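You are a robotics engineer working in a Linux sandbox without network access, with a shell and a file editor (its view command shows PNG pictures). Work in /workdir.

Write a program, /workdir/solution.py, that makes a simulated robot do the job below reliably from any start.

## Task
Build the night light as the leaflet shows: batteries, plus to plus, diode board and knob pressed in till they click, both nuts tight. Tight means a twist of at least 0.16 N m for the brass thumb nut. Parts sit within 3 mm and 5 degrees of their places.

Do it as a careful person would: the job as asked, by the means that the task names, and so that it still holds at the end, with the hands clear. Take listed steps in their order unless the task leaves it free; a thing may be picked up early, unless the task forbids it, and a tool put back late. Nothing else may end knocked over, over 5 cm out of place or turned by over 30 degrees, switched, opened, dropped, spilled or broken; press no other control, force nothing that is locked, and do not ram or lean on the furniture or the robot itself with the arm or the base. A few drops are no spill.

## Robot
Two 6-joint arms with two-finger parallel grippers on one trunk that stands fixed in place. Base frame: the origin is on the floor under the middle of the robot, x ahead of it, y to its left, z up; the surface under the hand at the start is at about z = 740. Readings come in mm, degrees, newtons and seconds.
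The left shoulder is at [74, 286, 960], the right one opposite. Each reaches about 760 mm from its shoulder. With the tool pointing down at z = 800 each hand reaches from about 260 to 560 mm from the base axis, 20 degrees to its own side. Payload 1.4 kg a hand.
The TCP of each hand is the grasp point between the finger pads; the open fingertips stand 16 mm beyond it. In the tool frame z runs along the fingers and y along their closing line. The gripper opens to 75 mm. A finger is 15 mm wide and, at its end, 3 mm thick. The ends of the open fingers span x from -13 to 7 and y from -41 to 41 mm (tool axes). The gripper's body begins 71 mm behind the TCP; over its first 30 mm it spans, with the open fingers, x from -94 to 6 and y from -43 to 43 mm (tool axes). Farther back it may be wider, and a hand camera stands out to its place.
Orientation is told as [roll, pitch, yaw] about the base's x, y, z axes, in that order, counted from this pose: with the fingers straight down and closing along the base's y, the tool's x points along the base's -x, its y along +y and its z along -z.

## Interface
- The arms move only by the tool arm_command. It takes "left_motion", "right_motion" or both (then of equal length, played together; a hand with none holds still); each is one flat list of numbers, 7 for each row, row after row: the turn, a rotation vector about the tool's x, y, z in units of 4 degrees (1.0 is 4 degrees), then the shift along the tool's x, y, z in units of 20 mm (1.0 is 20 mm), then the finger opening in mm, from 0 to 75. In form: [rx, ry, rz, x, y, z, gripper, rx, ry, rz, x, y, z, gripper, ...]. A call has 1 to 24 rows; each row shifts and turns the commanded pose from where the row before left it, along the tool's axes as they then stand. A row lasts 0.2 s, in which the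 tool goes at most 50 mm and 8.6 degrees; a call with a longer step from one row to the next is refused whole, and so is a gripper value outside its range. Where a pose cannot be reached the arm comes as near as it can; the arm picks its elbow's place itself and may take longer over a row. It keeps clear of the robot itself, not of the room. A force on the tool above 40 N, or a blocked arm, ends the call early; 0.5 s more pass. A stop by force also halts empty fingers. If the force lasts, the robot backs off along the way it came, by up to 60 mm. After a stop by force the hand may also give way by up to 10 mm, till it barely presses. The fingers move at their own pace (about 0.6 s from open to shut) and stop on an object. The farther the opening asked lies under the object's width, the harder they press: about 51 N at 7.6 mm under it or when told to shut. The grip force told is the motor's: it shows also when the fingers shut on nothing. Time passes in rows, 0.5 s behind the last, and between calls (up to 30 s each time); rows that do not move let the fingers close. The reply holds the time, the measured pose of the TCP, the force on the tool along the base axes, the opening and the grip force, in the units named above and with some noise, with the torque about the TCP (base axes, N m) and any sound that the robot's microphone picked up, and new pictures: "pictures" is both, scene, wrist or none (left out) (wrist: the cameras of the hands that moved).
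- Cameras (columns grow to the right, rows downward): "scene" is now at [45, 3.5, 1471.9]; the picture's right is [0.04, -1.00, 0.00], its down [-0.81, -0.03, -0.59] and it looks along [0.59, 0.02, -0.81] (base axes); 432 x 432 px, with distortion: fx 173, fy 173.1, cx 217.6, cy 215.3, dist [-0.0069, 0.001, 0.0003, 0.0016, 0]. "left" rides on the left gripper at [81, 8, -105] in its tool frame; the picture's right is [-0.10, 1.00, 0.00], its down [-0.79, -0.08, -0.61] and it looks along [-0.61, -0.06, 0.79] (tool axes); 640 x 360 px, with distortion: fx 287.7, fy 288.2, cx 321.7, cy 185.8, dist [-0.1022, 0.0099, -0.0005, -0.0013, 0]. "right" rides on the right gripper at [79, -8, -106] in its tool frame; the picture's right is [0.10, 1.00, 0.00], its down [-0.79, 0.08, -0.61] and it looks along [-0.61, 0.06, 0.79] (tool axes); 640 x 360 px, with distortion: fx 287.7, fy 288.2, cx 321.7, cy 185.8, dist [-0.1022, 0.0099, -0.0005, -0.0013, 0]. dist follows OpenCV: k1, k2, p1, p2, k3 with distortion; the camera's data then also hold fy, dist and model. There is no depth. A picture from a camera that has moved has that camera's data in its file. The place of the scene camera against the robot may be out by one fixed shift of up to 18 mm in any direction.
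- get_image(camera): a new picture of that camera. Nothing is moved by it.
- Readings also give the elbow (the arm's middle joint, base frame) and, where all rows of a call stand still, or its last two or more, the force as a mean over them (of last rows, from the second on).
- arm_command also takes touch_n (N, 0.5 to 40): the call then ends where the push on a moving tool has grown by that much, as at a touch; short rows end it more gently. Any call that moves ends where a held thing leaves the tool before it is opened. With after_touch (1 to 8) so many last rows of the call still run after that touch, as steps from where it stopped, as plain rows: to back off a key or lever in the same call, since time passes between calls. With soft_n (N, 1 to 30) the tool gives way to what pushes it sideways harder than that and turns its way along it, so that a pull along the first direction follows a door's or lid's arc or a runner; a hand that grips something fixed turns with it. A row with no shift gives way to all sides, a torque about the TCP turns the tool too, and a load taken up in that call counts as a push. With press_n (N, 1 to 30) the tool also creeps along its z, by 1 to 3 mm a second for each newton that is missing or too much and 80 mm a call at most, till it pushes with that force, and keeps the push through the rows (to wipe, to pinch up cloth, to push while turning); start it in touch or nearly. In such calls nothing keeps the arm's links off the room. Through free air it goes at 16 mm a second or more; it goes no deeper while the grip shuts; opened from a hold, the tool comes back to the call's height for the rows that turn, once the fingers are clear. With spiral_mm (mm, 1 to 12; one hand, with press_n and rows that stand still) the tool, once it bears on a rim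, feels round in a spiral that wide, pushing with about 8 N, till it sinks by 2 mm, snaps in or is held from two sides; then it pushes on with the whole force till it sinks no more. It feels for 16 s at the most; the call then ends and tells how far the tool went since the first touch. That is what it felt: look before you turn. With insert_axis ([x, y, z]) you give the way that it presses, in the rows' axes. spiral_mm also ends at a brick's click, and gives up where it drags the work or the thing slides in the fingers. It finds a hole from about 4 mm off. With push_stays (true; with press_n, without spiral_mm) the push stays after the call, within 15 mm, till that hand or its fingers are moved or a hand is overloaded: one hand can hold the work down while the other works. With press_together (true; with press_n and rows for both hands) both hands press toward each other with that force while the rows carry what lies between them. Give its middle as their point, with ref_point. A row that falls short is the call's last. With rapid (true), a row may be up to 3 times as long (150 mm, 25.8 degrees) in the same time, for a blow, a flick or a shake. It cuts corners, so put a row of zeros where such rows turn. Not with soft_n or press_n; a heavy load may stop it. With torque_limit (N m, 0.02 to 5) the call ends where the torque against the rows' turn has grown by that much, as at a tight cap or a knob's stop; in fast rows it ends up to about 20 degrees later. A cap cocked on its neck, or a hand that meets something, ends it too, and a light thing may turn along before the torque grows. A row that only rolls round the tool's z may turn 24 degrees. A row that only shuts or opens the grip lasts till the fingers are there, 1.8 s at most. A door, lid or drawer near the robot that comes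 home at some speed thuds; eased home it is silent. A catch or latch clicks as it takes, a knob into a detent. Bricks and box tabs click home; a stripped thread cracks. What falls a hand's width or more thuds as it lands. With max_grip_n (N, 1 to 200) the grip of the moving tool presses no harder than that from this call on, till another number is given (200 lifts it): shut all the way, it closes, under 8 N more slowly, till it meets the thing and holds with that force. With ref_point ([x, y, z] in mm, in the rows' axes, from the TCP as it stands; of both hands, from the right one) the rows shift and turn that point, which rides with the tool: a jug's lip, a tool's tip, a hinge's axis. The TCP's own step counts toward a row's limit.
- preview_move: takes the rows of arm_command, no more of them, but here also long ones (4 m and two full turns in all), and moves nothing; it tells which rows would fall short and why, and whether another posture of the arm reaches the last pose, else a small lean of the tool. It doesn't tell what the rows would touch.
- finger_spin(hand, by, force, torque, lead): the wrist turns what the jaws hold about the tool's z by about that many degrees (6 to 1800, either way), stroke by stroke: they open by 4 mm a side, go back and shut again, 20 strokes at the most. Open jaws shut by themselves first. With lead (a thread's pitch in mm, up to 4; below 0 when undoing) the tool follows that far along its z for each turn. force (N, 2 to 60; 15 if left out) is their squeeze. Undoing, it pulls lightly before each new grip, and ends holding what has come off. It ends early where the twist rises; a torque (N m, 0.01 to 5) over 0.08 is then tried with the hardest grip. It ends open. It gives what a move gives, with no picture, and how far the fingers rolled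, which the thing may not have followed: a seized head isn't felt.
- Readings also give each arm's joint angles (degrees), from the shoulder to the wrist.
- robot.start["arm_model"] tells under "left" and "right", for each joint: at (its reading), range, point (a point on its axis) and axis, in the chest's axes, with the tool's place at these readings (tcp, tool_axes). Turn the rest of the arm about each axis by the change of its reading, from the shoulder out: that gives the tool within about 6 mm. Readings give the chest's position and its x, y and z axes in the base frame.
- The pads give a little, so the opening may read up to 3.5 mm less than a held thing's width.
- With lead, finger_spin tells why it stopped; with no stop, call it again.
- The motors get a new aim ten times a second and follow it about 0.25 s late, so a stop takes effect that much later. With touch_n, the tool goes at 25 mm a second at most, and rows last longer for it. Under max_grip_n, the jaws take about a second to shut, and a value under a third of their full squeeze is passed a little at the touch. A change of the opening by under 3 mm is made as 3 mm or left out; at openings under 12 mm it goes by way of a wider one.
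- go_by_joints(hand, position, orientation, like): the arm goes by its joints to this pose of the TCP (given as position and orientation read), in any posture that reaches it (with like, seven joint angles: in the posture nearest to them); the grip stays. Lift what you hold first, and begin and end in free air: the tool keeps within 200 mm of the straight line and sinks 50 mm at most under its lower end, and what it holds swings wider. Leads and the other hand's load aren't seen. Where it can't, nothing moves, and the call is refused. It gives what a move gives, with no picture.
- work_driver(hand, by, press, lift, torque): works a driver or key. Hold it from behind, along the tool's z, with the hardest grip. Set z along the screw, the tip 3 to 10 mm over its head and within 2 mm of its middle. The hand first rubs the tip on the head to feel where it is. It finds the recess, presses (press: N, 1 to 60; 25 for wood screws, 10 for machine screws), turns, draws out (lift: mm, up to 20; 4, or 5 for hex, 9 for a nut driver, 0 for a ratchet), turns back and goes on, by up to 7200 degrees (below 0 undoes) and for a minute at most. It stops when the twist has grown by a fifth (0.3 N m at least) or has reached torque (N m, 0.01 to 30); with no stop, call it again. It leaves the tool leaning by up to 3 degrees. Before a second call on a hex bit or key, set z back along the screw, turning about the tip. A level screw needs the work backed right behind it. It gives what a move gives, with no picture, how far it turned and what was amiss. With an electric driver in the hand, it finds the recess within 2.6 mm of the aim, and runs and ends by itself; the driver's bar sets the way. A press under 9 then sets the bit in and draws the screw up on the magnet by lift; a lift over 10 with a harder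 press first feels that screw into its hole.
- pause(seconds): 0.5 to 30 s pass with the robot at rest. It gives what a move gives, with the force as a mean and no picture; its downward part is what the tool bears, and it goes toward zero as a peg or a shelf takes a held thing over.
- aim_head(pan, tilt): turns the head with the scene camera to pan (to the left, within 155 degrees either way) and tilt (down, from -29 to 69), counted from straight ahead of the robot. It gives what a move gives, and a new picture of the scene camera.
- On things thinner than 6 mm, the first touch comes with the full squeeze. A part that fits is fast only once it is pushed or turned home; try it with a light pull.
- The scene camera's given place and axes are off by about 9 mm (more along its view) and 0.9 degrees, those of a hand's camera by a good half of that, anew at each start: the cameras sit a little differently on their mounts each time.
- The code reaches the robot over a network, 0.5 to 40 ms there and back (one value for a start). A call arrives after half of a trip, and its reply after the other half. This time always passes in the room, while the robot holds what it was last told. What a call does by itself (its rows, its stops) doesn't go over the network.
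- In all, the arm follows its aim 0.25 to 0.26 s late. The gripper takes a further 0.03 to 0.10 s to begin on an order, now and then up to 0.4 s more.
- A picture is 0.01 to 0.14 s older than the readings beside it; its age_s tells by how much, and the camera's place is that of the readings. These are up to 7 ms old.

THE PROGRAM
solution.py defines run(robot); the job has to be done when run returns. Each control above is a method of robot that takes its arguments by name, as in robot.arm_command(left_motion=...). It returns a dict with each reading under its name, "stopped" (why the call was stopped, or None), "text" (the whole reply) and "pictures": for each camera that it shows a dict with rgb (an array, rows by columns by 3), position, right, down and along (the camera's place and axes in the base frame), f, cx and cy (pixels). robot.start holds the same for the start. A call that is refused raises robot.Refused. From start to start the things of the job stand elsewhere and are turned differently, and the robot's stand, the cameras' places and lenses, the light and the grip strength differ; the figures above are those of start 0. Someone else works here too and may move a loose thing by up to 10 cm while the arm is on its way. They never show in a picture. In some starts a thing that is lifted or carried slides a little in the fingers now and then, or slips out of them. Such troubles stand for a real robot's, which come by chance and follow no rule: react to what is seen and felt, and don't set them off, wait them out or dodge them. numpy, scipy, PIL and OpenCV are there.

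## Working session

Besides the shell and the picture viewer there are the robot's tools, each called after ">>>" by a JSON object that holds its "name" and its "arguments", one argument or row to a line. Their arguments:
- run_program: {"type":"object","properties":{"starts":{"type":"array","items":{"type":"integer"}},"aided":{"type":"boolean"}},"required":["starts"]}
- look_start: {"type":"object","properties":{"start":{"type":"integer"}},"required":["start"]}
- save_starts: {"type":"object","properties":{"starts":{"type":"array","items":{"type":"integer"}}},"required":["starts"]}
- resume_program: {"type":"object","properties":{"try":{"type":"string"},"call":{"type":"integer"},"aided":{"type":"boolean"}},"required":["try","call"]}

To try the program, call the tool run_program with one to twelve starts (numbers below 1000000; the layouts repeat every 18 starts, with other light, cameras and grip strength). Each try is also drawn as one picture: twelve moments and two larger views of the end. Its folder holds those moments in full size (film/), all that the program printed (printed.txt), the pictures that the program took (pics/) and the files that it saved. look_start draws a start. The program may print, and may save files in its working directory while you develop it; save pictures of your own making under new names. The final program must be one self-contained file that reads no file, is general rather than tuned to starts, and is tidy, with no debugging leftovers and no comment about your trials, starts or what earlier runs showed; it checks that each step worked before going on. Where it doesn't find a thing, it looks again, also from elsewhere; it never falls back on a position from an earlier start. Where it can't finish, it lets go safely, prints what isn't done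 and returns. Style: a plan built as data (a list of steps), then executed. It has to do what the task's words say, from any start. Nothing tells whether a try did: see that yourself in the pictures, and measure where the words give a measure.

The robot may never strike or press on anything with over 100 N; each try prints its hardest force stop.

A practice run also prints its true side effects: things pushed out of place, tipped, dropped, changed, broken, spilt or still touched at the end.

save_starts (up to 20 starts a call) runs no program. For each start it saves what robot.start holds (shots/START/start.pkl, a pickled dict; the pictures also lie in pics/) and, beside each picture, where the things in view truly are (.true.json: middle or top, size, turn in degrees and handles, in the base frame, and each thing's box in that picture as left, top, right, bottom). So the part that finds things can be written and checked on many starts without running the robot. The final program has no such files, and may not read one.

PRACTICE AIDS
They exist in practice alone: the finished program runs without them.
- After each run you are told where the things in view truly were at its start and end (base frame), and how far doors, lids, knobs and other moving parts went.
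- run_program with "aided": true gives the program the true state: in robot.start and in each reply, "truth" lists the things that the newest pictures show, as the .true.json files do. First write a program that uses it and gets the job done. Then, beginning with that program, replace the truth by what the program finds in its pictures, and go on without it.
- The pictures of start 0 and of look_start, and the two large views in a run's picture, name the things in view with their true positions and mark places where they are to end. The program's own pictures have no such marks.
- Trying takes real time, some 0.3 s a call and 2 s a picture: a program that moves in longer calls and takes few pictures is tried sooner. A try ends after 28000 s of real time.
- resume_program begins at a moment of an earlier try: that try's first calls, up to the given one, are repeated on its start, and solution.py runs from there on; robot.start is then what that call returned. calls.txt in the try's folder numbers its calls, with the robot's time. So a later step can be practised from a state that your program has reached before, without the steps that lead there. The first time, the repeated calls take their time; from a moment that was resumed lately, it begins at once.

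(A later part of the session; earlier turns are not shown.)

View /workdir/runs/034_start29/film.png

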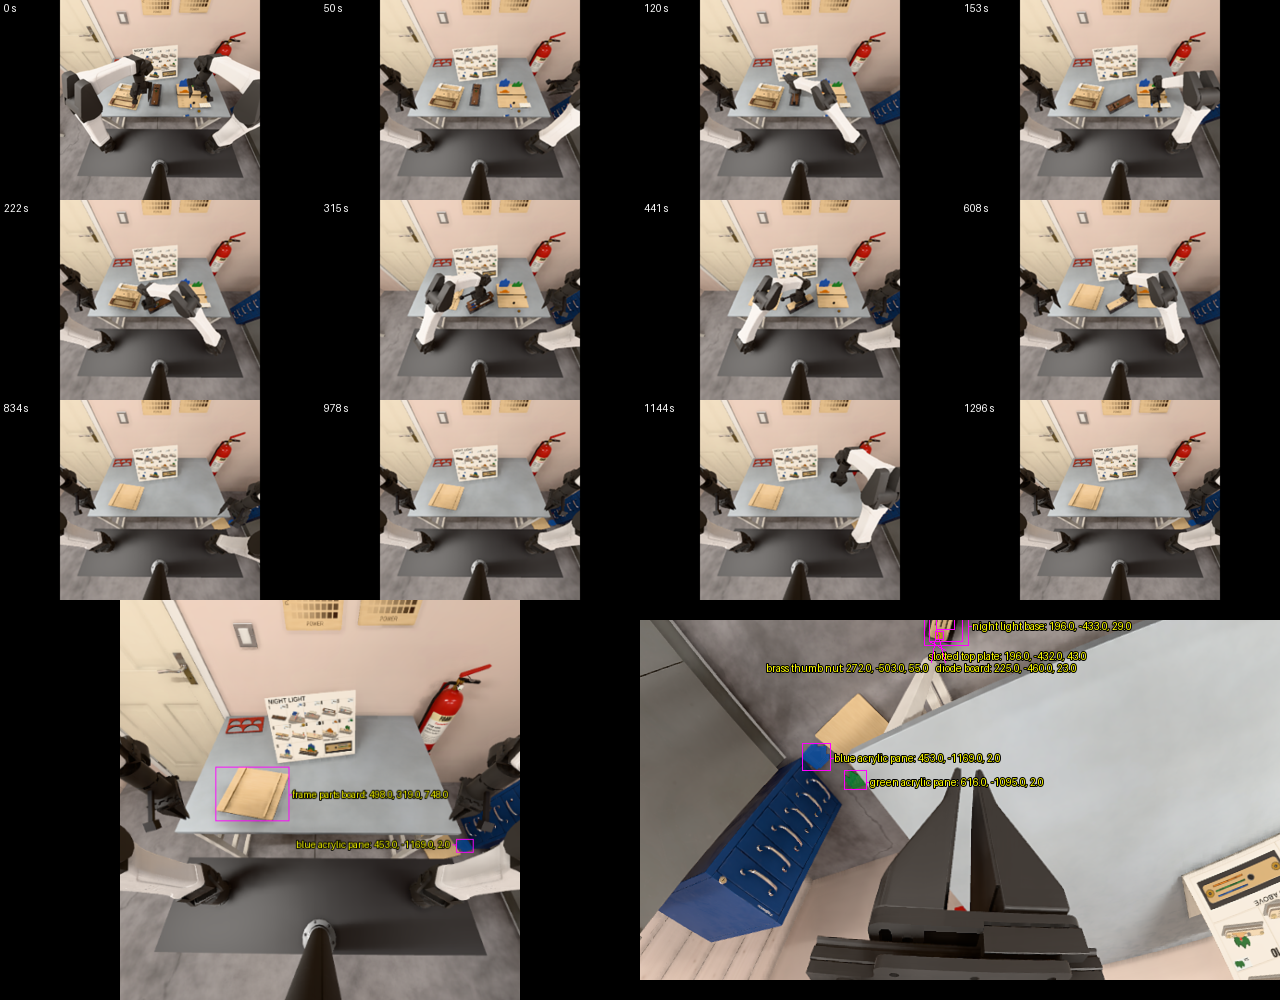

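```bash
cd /workdir && wc -l src/*.py && ls runs | tail -20
```

```text
   206 src/m1_geometry.py
   153 src/m2_shapes.py
   145 src/m3_parts.py
   445 src/m4_belief.py
   149 src/m5_arm.py
   318 src/m6_planner.py
   230 src/m7_search.py
   374 src/m8_job.py
   449 src/m9_plan.py
    70 src/z_debug.py
  2539 total
032_start36
032_start38
032_start40
032_start43
032_start45
032_start48
033_start36
033_start40
034_start19
034_start21
034_start23
034_start26
034_start28
034_start29
034_start33
034_start34
034_start38
034_start40
034_start43
034_start48
```

```bash
cd /workdir && cat src/m9_plan.py
```

```text
# ----------------------------------------------------------------- seating

THREAD, TIGHT = 6.5, 0.22
AIMS = np.array([(0, 0), (0, 0), (1, 0), (-1, 0), (0, 1), (0, -1), (2, 0), (-2, 0), (0, 0)])


class Seat:
    """Where a part belongs on the base.

    It may be turned by any of the turns. It meets its guides at the given points of its own, drop
    millimetres above its place, and canted so that one end leads. It is on them once it has sunk by
    the catch, no more than play aside. After a miss the aim is shifted by strides along and across the base.
    """

    def __init__(self, place, turns, drop, guides, catch=3.0, play=4.0, strides=(0.8, 0.7), cant=0.0):
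        self.places, self.guides = np.array([place @ rz(turn) for turn in turns]), np.array(guides, float)
        self.drop, self.catch, self.play, self.aims = drop, catch, play, AIMS * strides
        self.entries = [at(-way * cant / 5, 0, drop + self.guides[-1, 0] * cant * RAD) @ ry(way * cant) for way in (1, -1)]


class Landing:
    """Brings the part in a hand down to one of the places of its seat."""

    def __init__(self, bench, arm, seat, place):
        self.bench, self.arm, self.part, self.seat, self.place = bench, arm, arm.load, seat, place
        self.entry = max(seat.entries, key=lambda entry: arm.room(bench.tool_for(arm, self.goal @ entry), 50, STEADY_ELBOW))

    @property
    def goal(self):
        return self.bench.base.pose @ self.place

    @property
    def height(self):
        return self.bench.offset(self.part, self.place)[2]

    @property
    def gap(self):
        """How far the part is above the tops of its guides."""
        return self.height - self.entry[2, 3]

    @property
    def centred(self):
        return np.linalg.norm(self.bench.offset(self.part, self.place)[:2]) < self.seat.play

    @property
    def lever(self):
        """How far the part sinks for each degree of the shoulder."""
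        return RAD * (np.linalg.norm((self.part.position - shoulder(self.arm.sign))[:2]) - 20)

    def guides(self):
        return moved(self.part.pose, self.seat.guides)

    def look(self):
        """Looks again after the part has borne on the base."""
        self.bench.base.loosen(ON_TABLE * 0.3)
        self.arm.strain(0.15)
        self.bench.look_at_base(self.arm)

    def land(self, finish):
        """Sets the part onto its guides, aiming anew till finish has got it home from there."""
        bench, arm = self.bench, self.arm
        bench.travel(arm, bench.tool_for(arm, self.goal @ self.entry, 18), picture=True)
        bench.look_at_base(arm)
        arm.heard, failures = "", 0
        for count, aim in enumerate(self.seat.aims):
            if count % 3 == 1 and self.part.kind not in LAYERS:
                with contextlib.suppress(Trouble):
                    bench.look_from_side(arm)
            self.hover(aim)
            self.sink()
            note("    landed", aim, bench.offset(self.part, self.place), self.gap, truth(bench, arm, self.part))  # dbg
            if "snap" in arm.heard or self.gap < -self.seat.catch and self.centred:
                if finish():
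                    return
                failures += 1
            arm.glide(shifted(arm.pose, UP * max(9, 8 - self.gap)), step=5, learn=False)
            if failures == 3:
                break
            arm.anchor()
        raise Trouble(f"the {self.part.name} does not find its way into its place")

    def hover(self, aim):
        """Holds the part where the shoulder alone would swing it onto its guides, or by the aim beside them."""
        bench, arm, joints = self.bench, self.arm, (1, 3, 4, 5)

        def targets():
            return moved(bench.base.pose @ at(*aim) @ self.place @ self.entry, self.seat.guides)
        for count in range(4):
            for _ in range(3):
                if 2.5 < self.gap < 8 and arm.correction(self.guides(), targets(), joints)[1] < 3.5:
                    break
                touching = arm.reaching(bench.tool_for(arm, self.goal @ self.entry))
                arm.glide(arm.chain(touching - (0, 5 / self.lever, 0, 0, 0, 0))[0], step=5)
            bench.look_at_base(arm)
            if not bench.steer(arm, self.guides, targets, joints, 0.5 if count else 0.3, 5):
                break
        note("    hover", bench.offset(self.part, self.place), self.gap, arm.motors.round(), arm.droop)  # dbg

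    def sink(self):
        """Lets the shoulder down till the part bears on something, and works it in if it has not sunk."""
        arm = self.arm
        sink = np.array([0, arm.friction[1] + (self.gap + max(self.seat.catch, 1) + 3) / self.lever, 0, 0, 0, 0])
        arm.play([arm.resting() + sink * share for share in (0.6, 0.75, 0.9, 1, 1)])
        note("    sunk", self.bench.offset(self.part, self.place), self.gap, arm.reply[arm.side + "_ft_force"])  # dbg
        for count in range(3):
            if self.gap < -self.seat.catch - 0.5 or count and self.gap > -2.5:
                break
            self.rub(3, 3.0 if self.part.kind in PANES else 2.4)
            note("    rubbed", self.bench.offset(self.part, self.place), self.gap, arm.reply[arm.side + "_ft_force"])  # dbg
        self.look()

    def rub(self, force, size):
        """Bears down and works the wrist round in a spiral, out to size times its friction."""
        arm, angles = self.arm, np.arange(15) * np.pi / 3
        middle = arm.resting() + arm.bearing(arm.joints, self.guides().mean(0), -UP * force) + arm.friction * (0, 1, 0, 0, 0, 0)
        ways = np.c_[np.zeros((15, 3)), np.cos(angles), np.sin(angles), np.cos(1.5 * angles)]
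        arm.play([middle, *(middle + arm.friction * ways * np.linspace(1.3, size, 15)[:, None]), middle, middle])

    def lower(self):
        """Slides the part down its guides. Tells whether it has got to its place."""
        bench, arm = self.bench, self.arm
        for count in range(5):
            if self.height < 1.5:
                break
            if count > 2:
                self.rub(6, 2)
            else:
                arm.glide(bench.tool_for(arm, self.goal, max(self.height - 22, -3)), step=4, learn=False)
            note("    lowered", bench.offset(self.part, self.place), arm.reply[arm.side + "_ft_force"])  # dbg
        self.look()
        misses = self.guides() - moved(self.goal, self.seat.guides)
        note("    down", misses.ravel())  # dbg
        return (abs(misses) < (4.5, 4.5, 9)).all() and misses[:, 2].mean() < 4.5

    def press(self):
        """Bears down on the part with growing force. Tells whether it has clicked."""
        arm = self.arm
        for force in (4, 8, 12, 17, 22, 27, 31):
            push = arm.bearing(arm.joints, self.goal[:3, 3], -UP * force)
            end = arm.resting() + push + arm.friction * np.clip(push / 1.5, -1, 1) * (0, 1, 0, 0, 0, 0)
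            with contextlib.suppress(Trouble):
                arm.play([*np.linspace(arm.command, end, 4)[1:], end])
            note("    press", force, arm.reply[arm.side + "_ft_force"], arm.pose[:3, 3], sounds(arm))  # dbg
            if "snap" in arm.heard or arm.reply["stopped"] or np.linalg.norm(arm.reply[arm.side + "_ft_force"]) > 34:
                break
        arm.play(np.linspace(arm.command, arm.resting(), 3)[1:])
        arm.strain(0.25)
        self.bench.base.loosen(ON_TABLE * 0.7)
        return "snap" in arm.heard

    def leave(self, gap=4.0):
        """Lets go of the seated part and looks at it."""
        bench, arm, part = self.bench, self.arm, self.part
        bench.fitted.add(part)
        if part.kind in LAYERS:
            bench.base.kind = STAGES[LAYERS.index(part.kind) + 1]
        bench.let_go(arm, self.goal, (0.4, 0.4, 0.4, 0.4, 0.3, 0.3), bench.base, gap)
        part.known = part.kind not in LAYERS
        bench.base.loosen(ON_TABLE * 0.5)
        bench.look_at_base(arm)
        seen = part.known and bench.view(arm).track(part, (4, 2, 6, 5, 8, 3), self.goal)
        note("  left", bench.offset(part, self.place), tilt_of(part.local), truth(bench, arm, part))  # dbg
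        if part.kind in PANES and not (seen and self.height < 3 and tilt_of(part.local) < 5):
            bench.fitted.remove(part)
            raise Trouble(f"the {part.name} does not stand in its slot")


class Spindle:
    """One hand's strokes about a post. A nut goes down as the yaw falls."""

    def __init__(self, bench, arm, nut, seat):
        self.bench, self.arm, self.nut, self.place = bench, arm, nut, seat.places[0]
        (self.start,), (self.span,) = sweeps(arm, self.axis[None], bench.others(nut))

    @property
    def axis(self):
        return self.bench.base.pose @ self.place

    @property
    def height(self):
        return self.bench.offset(self.nut, self.place)[2]

    @property
    def yaw(self):
        middle = self.start - self.span / 2
        return middle + wrapped(yaw_of(inverse(self.axis) @ self.arm.pose @ DOWN) - middle)

    def swing(self, goal, height, force, step, **options):
        """Turns the hand about the post, bearing down with a force."""
        arm, yaws = self.arm, np.linspace(self.yaw, goal, int(abs(goal - self.yaw) / step) + 2)[1:]
        tools = nut_tool(self.axis, yaws, height)
        if arm.load:
            tools = tools @ pose(moved(inverse(nut_tool(np.eye(4), 0)), (0, 0, 0)) - self.nut.local[:3, 3])
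        path = arm.reaching(tools)
        arm.follow(path, np.array([arm.bearing(q, self.axis[:3, 3], -UP * force) for q in path]), False, rapid=True, **options)

    def takes_thread(self, landing):
        """Gives the held nut a first stroke, a look and a light pull. Tells whether it stays on."""
        arm = self.arm
        self.swing(self.start - self.span, THREAD - 0.5, 2.5, 12, picture=True)
        landing.look()
        centred, before = landing.centred, arm.pose[2, 3]
        note("    turned", self.bench.offset(self.nut, self.place), self.span, truth(self.bench, arm, self.nut))  # dbg
        arm.play([arm.resting() + arm.bearing(arm.joints, self.axis[:3, 3], UP * 3.5) - arm.friction * (0, 1, 0, 0, 0, 0)] * 3)
        note("    pull", arm.pose[2, 3] - before)  # dbg
        if centred and arm.pose[2, 3] - before < 3:
            return True
        self.swing(self.start, THREAD + 10, 0, 12)
        return False

    def stroke(self, torque):
        """Goes back with open fingers, grips the nut and turns it. Tells whether the torque was reached."""
        arm, height = self.arm, self.height
        arm.play([arm.resting()] * 2, grip=42)
        arm.anchor()
        self.swing(self.start, max(height, 0), 0, 22, picture=True)
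        self.bench.base.loosen(ON_TABLE * 0.4)
        self.bench.look_at_base(arm)
        arm.shut(200)
        if abs(arm.opening - 23) > 3:
            raise Trouble("the nut is not on its post", self.nut)
        before = self.yaw
        try:
            self.swing(self.start - self.span, max(height, 0) - 0.3, 1, 16 if height > 1 else 10, torque_limit=torque)
        except Trouble:
            if "torque" not in (arm.reply["stopped"] or ""):
                raise
        self.nut.local = shifted(self.place, UP * (height - (before - self.yaw) / 360))
        note(f"    stroke {before - self.yaw:.0f} h {height:.1f} {bool(arm.reply['stopped'])}", to_twist(inverse(self.axis) @ arm.pose @ DOWN)[:3], arm.reply[arm.side + "_ft_force"], arm.reply[arm.side + "_torque"], arm.opening, arm.reply[arm.side + "_grip_force"], sounds(arm))  # dbg
        return bool(arm.reply["stopped"])


# ------------------------------------------------------------------- steps

MOVING_COST = 9.0


def fetch(bench, part, seat):
    """Takes a part in a grip that serves its seat. Gives the landing that is to follow."""
    def goals():
        return bench.base.pose @ seat.places
    if part.holder in bench.arms:
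        arm = part.holder
        costs = reach_costs(arm, goals(), [arm.grasp], True, seat.drop + 18, True)[:, 0]
        if arm.grasp.exact and np.isfinite(costs.min()):
            return Landing(bench, arm, seat, seat.places[costs.argmin()])
        bench.put_aside(arm)
    move = bench.carry(part, goals, seat.drop + 18)
    return Landing(bench, move.arm, seat, seat.places[abs(goals() - move.goal).sum((1, 2)).argmin()])


def stack(bench, part, seat):
    """Lowers a part over its posts or into its slot."""
    landing = fetch(bench, part, seat)
    landing.land(landing.lower)
    landing.leave()


def click_in(bench, part, seat):
    """Presses a part into its place till it clicks."""
    landing = fetch(bench, part, seat)
    landing.land(landing.press)
    landing.leave(2 if part.kind is BATTERY else 4)


def start_nut(bench, nut, seat):
    """Sets a nut onto its post and turns it into the thread."""
    landing = fetch(bench, nut, seat)
    spindle = Spindle(bench, landing.arm, nut, seat)
    landing.place = spindle.place @ rz(yaw_of(inverse(spindle.axis) @ nut_tool(spindle.axis, spindle.start) @ nut.local))
    landing.land(lambda: spindle.takes_thread(landing))
    nut.put(shifted(spindle.axis, UP * THREAD), np.full(6, 0.01), bench.base)
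    landing.arm.load = None
    return spindle


def return_to_nut(bench, nut, seat):
    """Brings open fingers round a nut that is on its post already."""
    spindle = max((Spindle(bench, arm, nut, seat) for arm in bench.arms), key=lambda spindle: spindle.span)
    arm, height = spindle.arm, max(spindle.height, 0)
    bench.travel(arm, nut_tool(spindle.axis, spindle.start, height + 25), grip=42, picture=True)
    bench.look_at_base(arm)
    arm.glide(nut_tool(spindle.axis, spindle.start, height), step=6)
    return spindle


def screw_on(bench, nut, seat):
    """Turns a nut down its post till two strokes in a row have met the torque."""
    spindle = (return_to_nut if nut.holder is bench.base else start_nut)(bench, nut, seat)
    arm, stops = spindle.arm, 0
    while stops < 2:
        if spindle.height < -4:
            raise Trouble("the nut does not get tight")
        stops = stops + 1 if spindle.stroke(TIGHT if spindle.height > -1.5 else 0.18) else 0
    arm.set_grip(42)
    if spindle.height > 2:
        raise Trouble("the nut jams on its way")
    nut.local = spindle.place
    bench.fitted.add(nut)
    arm.glide(shifted(arm.pose, UP * 26), step=7, learn=False, picture=True)
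    bench.look_at_base(arm)
    note("  left", truth(bench, arm, nut))  # dbg


def choose_station(bench, steps):
    """The move of the base that serves the steps ahead best, or None if it is as good where it stands."""
    stations = np.r_[bench.base.pose[None], bench.spots(bench.base)]
    standing = [pane for pane in bench.all_of(*PANES) if pane.known]
    cramped = np.maximum(30 - clearance(stations, np.array([(x, 0, 70, 75) for x in (-POST_X, 0, POST_X)]), standing, False), 0) / 15
    ahead = 0
    for step in reversed(steps):
        part = step.part(bench)
        if part.known and part in bench.loose():
            planner, places = bench.planner(part), step.seat.places[:1 if part.kind is NUT else None:3 if part.kind is KNOB else 1]
            costs = np.min([planner.estimate(stations @ place, step.seat.drop + 18) for place in places], 0)
            here = ahead + np.minimum(costs, 60) + cramped
            note(f"    station {part.name} now {costs[0]:.1f} best {costs.min():.1f}")  # dbg
            ahead = here if step is steps[0] or step.kind in PANES[1:] else np.minimum(here, here.min() + MOVING_COST + 4)
    mover = bench.planner(bench.base)
    costs = mover.taking[:, None] + MOVING_COST + ahead[:, None]
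    few = (costs + mover.reach(stations, exact=True)).min((0, 2)).argsort()[:12]
    move = mover.move(costs[:, few] + mover.placing(stations[few], 28), stations[few], True)
    note(f"  station {len(stations)} {to_twist(move.goal)} {ahead[0]:.1f} {move.cost:.1f}")  # dbg
    return move if move.cost < ahead[0] else None


def bring_base_within_reach(bench, steps):
    """Moves the base if that pays, unless the next part is in a hand or lies on it."""
    laden = heights(steps[0].part(bench).position[None], [bench.base])[0] > TABLE_Z
    move = None if laden or any(arm.load for arm in bench.arms) else choose_station(bench, steps)
    if move:
        note(f"  base: {move.arm.side} cost {move.grasp.cost:.1f} final True")  # dbg
        bench.take(bench.base, move)
        bench.lay_down(move.arm, move.goal)
        bench.tried[bench.base].pop()


# -------------------------------------------------------------------- plan

class Step(NamedTuple):
    text: str
    action: Callable
    kind: Kind
    number: int
    seat: Seat

    def part(self, bench):
        return bench.all_of(self.kind)[self.number]


def seat_of_battery(y):
    return Seat(at(CLIP_X, y, CLIP_FLOOR + 7), (0,), 10.3, [(-25, 0, -7), (25, 0, -7)], 1)


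def seat_of_layer(count, turns, top=POST_TOP):
    return Seat(at(z=DECK + count * LAYER), turns, top - DECK - count * LAYER, [(-POST_X, 0, 0), (POST_X, 0, 0)], top - POST_TOP + 3)


def seat_of_nut(x):
    return Seat(at(x, 0, DECK + 3 * LAYER), range(0, 360, 30), POST_TOP - DECK - 3 * LAYER, [(0, 0, 0)], -2, 1.8)


def seat_of_pane(y):
    return Seat(at(SLOT_X, y, DECK + 3 * LAYER - 18), (0,), 18, [(-39, 0, 0), (39, 0, 0)], 7.5, strides=(1.5, 0.6), cant=4)


PLAN = [
    Step("first battery, plus to plus", click_in, BATTERY, 0, seat_of_battery(CLIP_Y)),
    Step("second battery, plus to plus", click_in, BATTERY, 1, seat_of_battery(-CLIP_Y)),
    Step("diode board", click_in, DIODE, 0, Seat(at(SLOT_X, 0, DECK), (0, 180), 8.5, [(-35, 0, 0), (35, 0, 0)], 2)),
    Step("walnut frame", stack, WALNUT_FRAME, 0, seat_of_layer(0, (0, 180))),
    Step("white frame", stack, WHITE_FRAME, 0, seat_of_layer(1, (0, 180))),
    Step("top plate", stack, TOP, 0, seat_of_layer(2, (0,), SHAFT_TOP)),
    Step("first nut", screw_on, NUT, 0, seat_of_nut(POST_X)),
    Step("second nut", screw_on, NUT, 1, seat_of_nut(-POST_X)),
    Step("knob", click_in, KNOB, 0, Seat(at(SHAFT_X, 0, 45.5), range(0, 360, 30), 9.5, [(0, 0, 0)])),
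    Step("orange pane", stack, ORANGE_PANE, 0, seat_of_pane(-SLOT_PITCH)),
    Step("green pane", stack, GREEN_PANE, 0, seat_of_pane(0)),
    Step("blue pane", stack, BLUE_PANE, 0, seat_of_pane(SLOT_PITCH)),
]
TRIES = 7


def recover(bench, trouble, thorough):
    """Gets the hands clear after a mishap, and finds again what may have moved."""
    for arm in bench.arms:
        bench.free(arm)
    lost = getattr(trouble, "lost", None)
    if lost:
        lost.forget()
    for arm in bench.arms:
        if arm.load and arm.load.kind not in PANES and (lost is not bench.base or thorough):
            bench.locate([bench.base])
            bench.put_aside(arm)
    if thorough:
        for thing in bench.loose():
            thing.forget()
        bench.locate(bench.loose())


def execute(bench, steps):
    """Does the first of the steps, trying anew after mishaps. Tells whether it is done."""
    step, trouble, missing = steps[0], None, False
    part = step.part(bench)
    for count in range(TRIES):
        try:
            note(f"== {step.text} try {count} call {bench.robot.n} t {max(arm.reply['time_s'] for arm in bench.arms):.0f}")  # dbg
            snapshot(bench, len(steps))  # dbg
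            if trouble:
                recover(bench, trouble, thorough=missing or count % 3 == 0)
            if part in bench.fitted:
                return True
            if bench.table is None:
                bench.locate(bench.loose())
            bench.locate([bench.base, bench.board, part])
            missed_before, missing = missing, not (bench.base.known and part.known)
            if missing and missed_before:
                break
            if missing:
                raise Trouble(f"the {part.name if bench.base.known else 'base'} is nowhere to be seen")
            bench.measure_table()
            if step.kind not in PANES[1:]:
                bring_base_within_reach(bench, steps)
            step.action(bench, part, step.seat)
            return True
        except (Trouble, bench.robot.Refused) as mishap:
            trouble = mishap
            print(f"{step.text}: {trouble}")
            note(f"TROUBLE call {bench.robot.n}: {trouble}")  # dbg
    return part in bench.fitted


def withdraw(bench):
    """Lays down whatever is still held and takes the hands away."""
    for arm in bench.arms:
        for action in (bench.free, bench.put_aside, bench.park):
            with contextlib.suppress(Trouble, bench.robot.Refused):
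                if arm.load if action == bench.put_aside else not arm.parked:
                    action(arm)


def run(robot):
    bench, steps = Bench(robot), list(PLAN)
    while steps and execute(bench, steps):
        steps.pop(0)
    withdraw(bench)
    print("Not done: " + "; ".join(step.text for step in steps) if steps else "The night light is built.")
```

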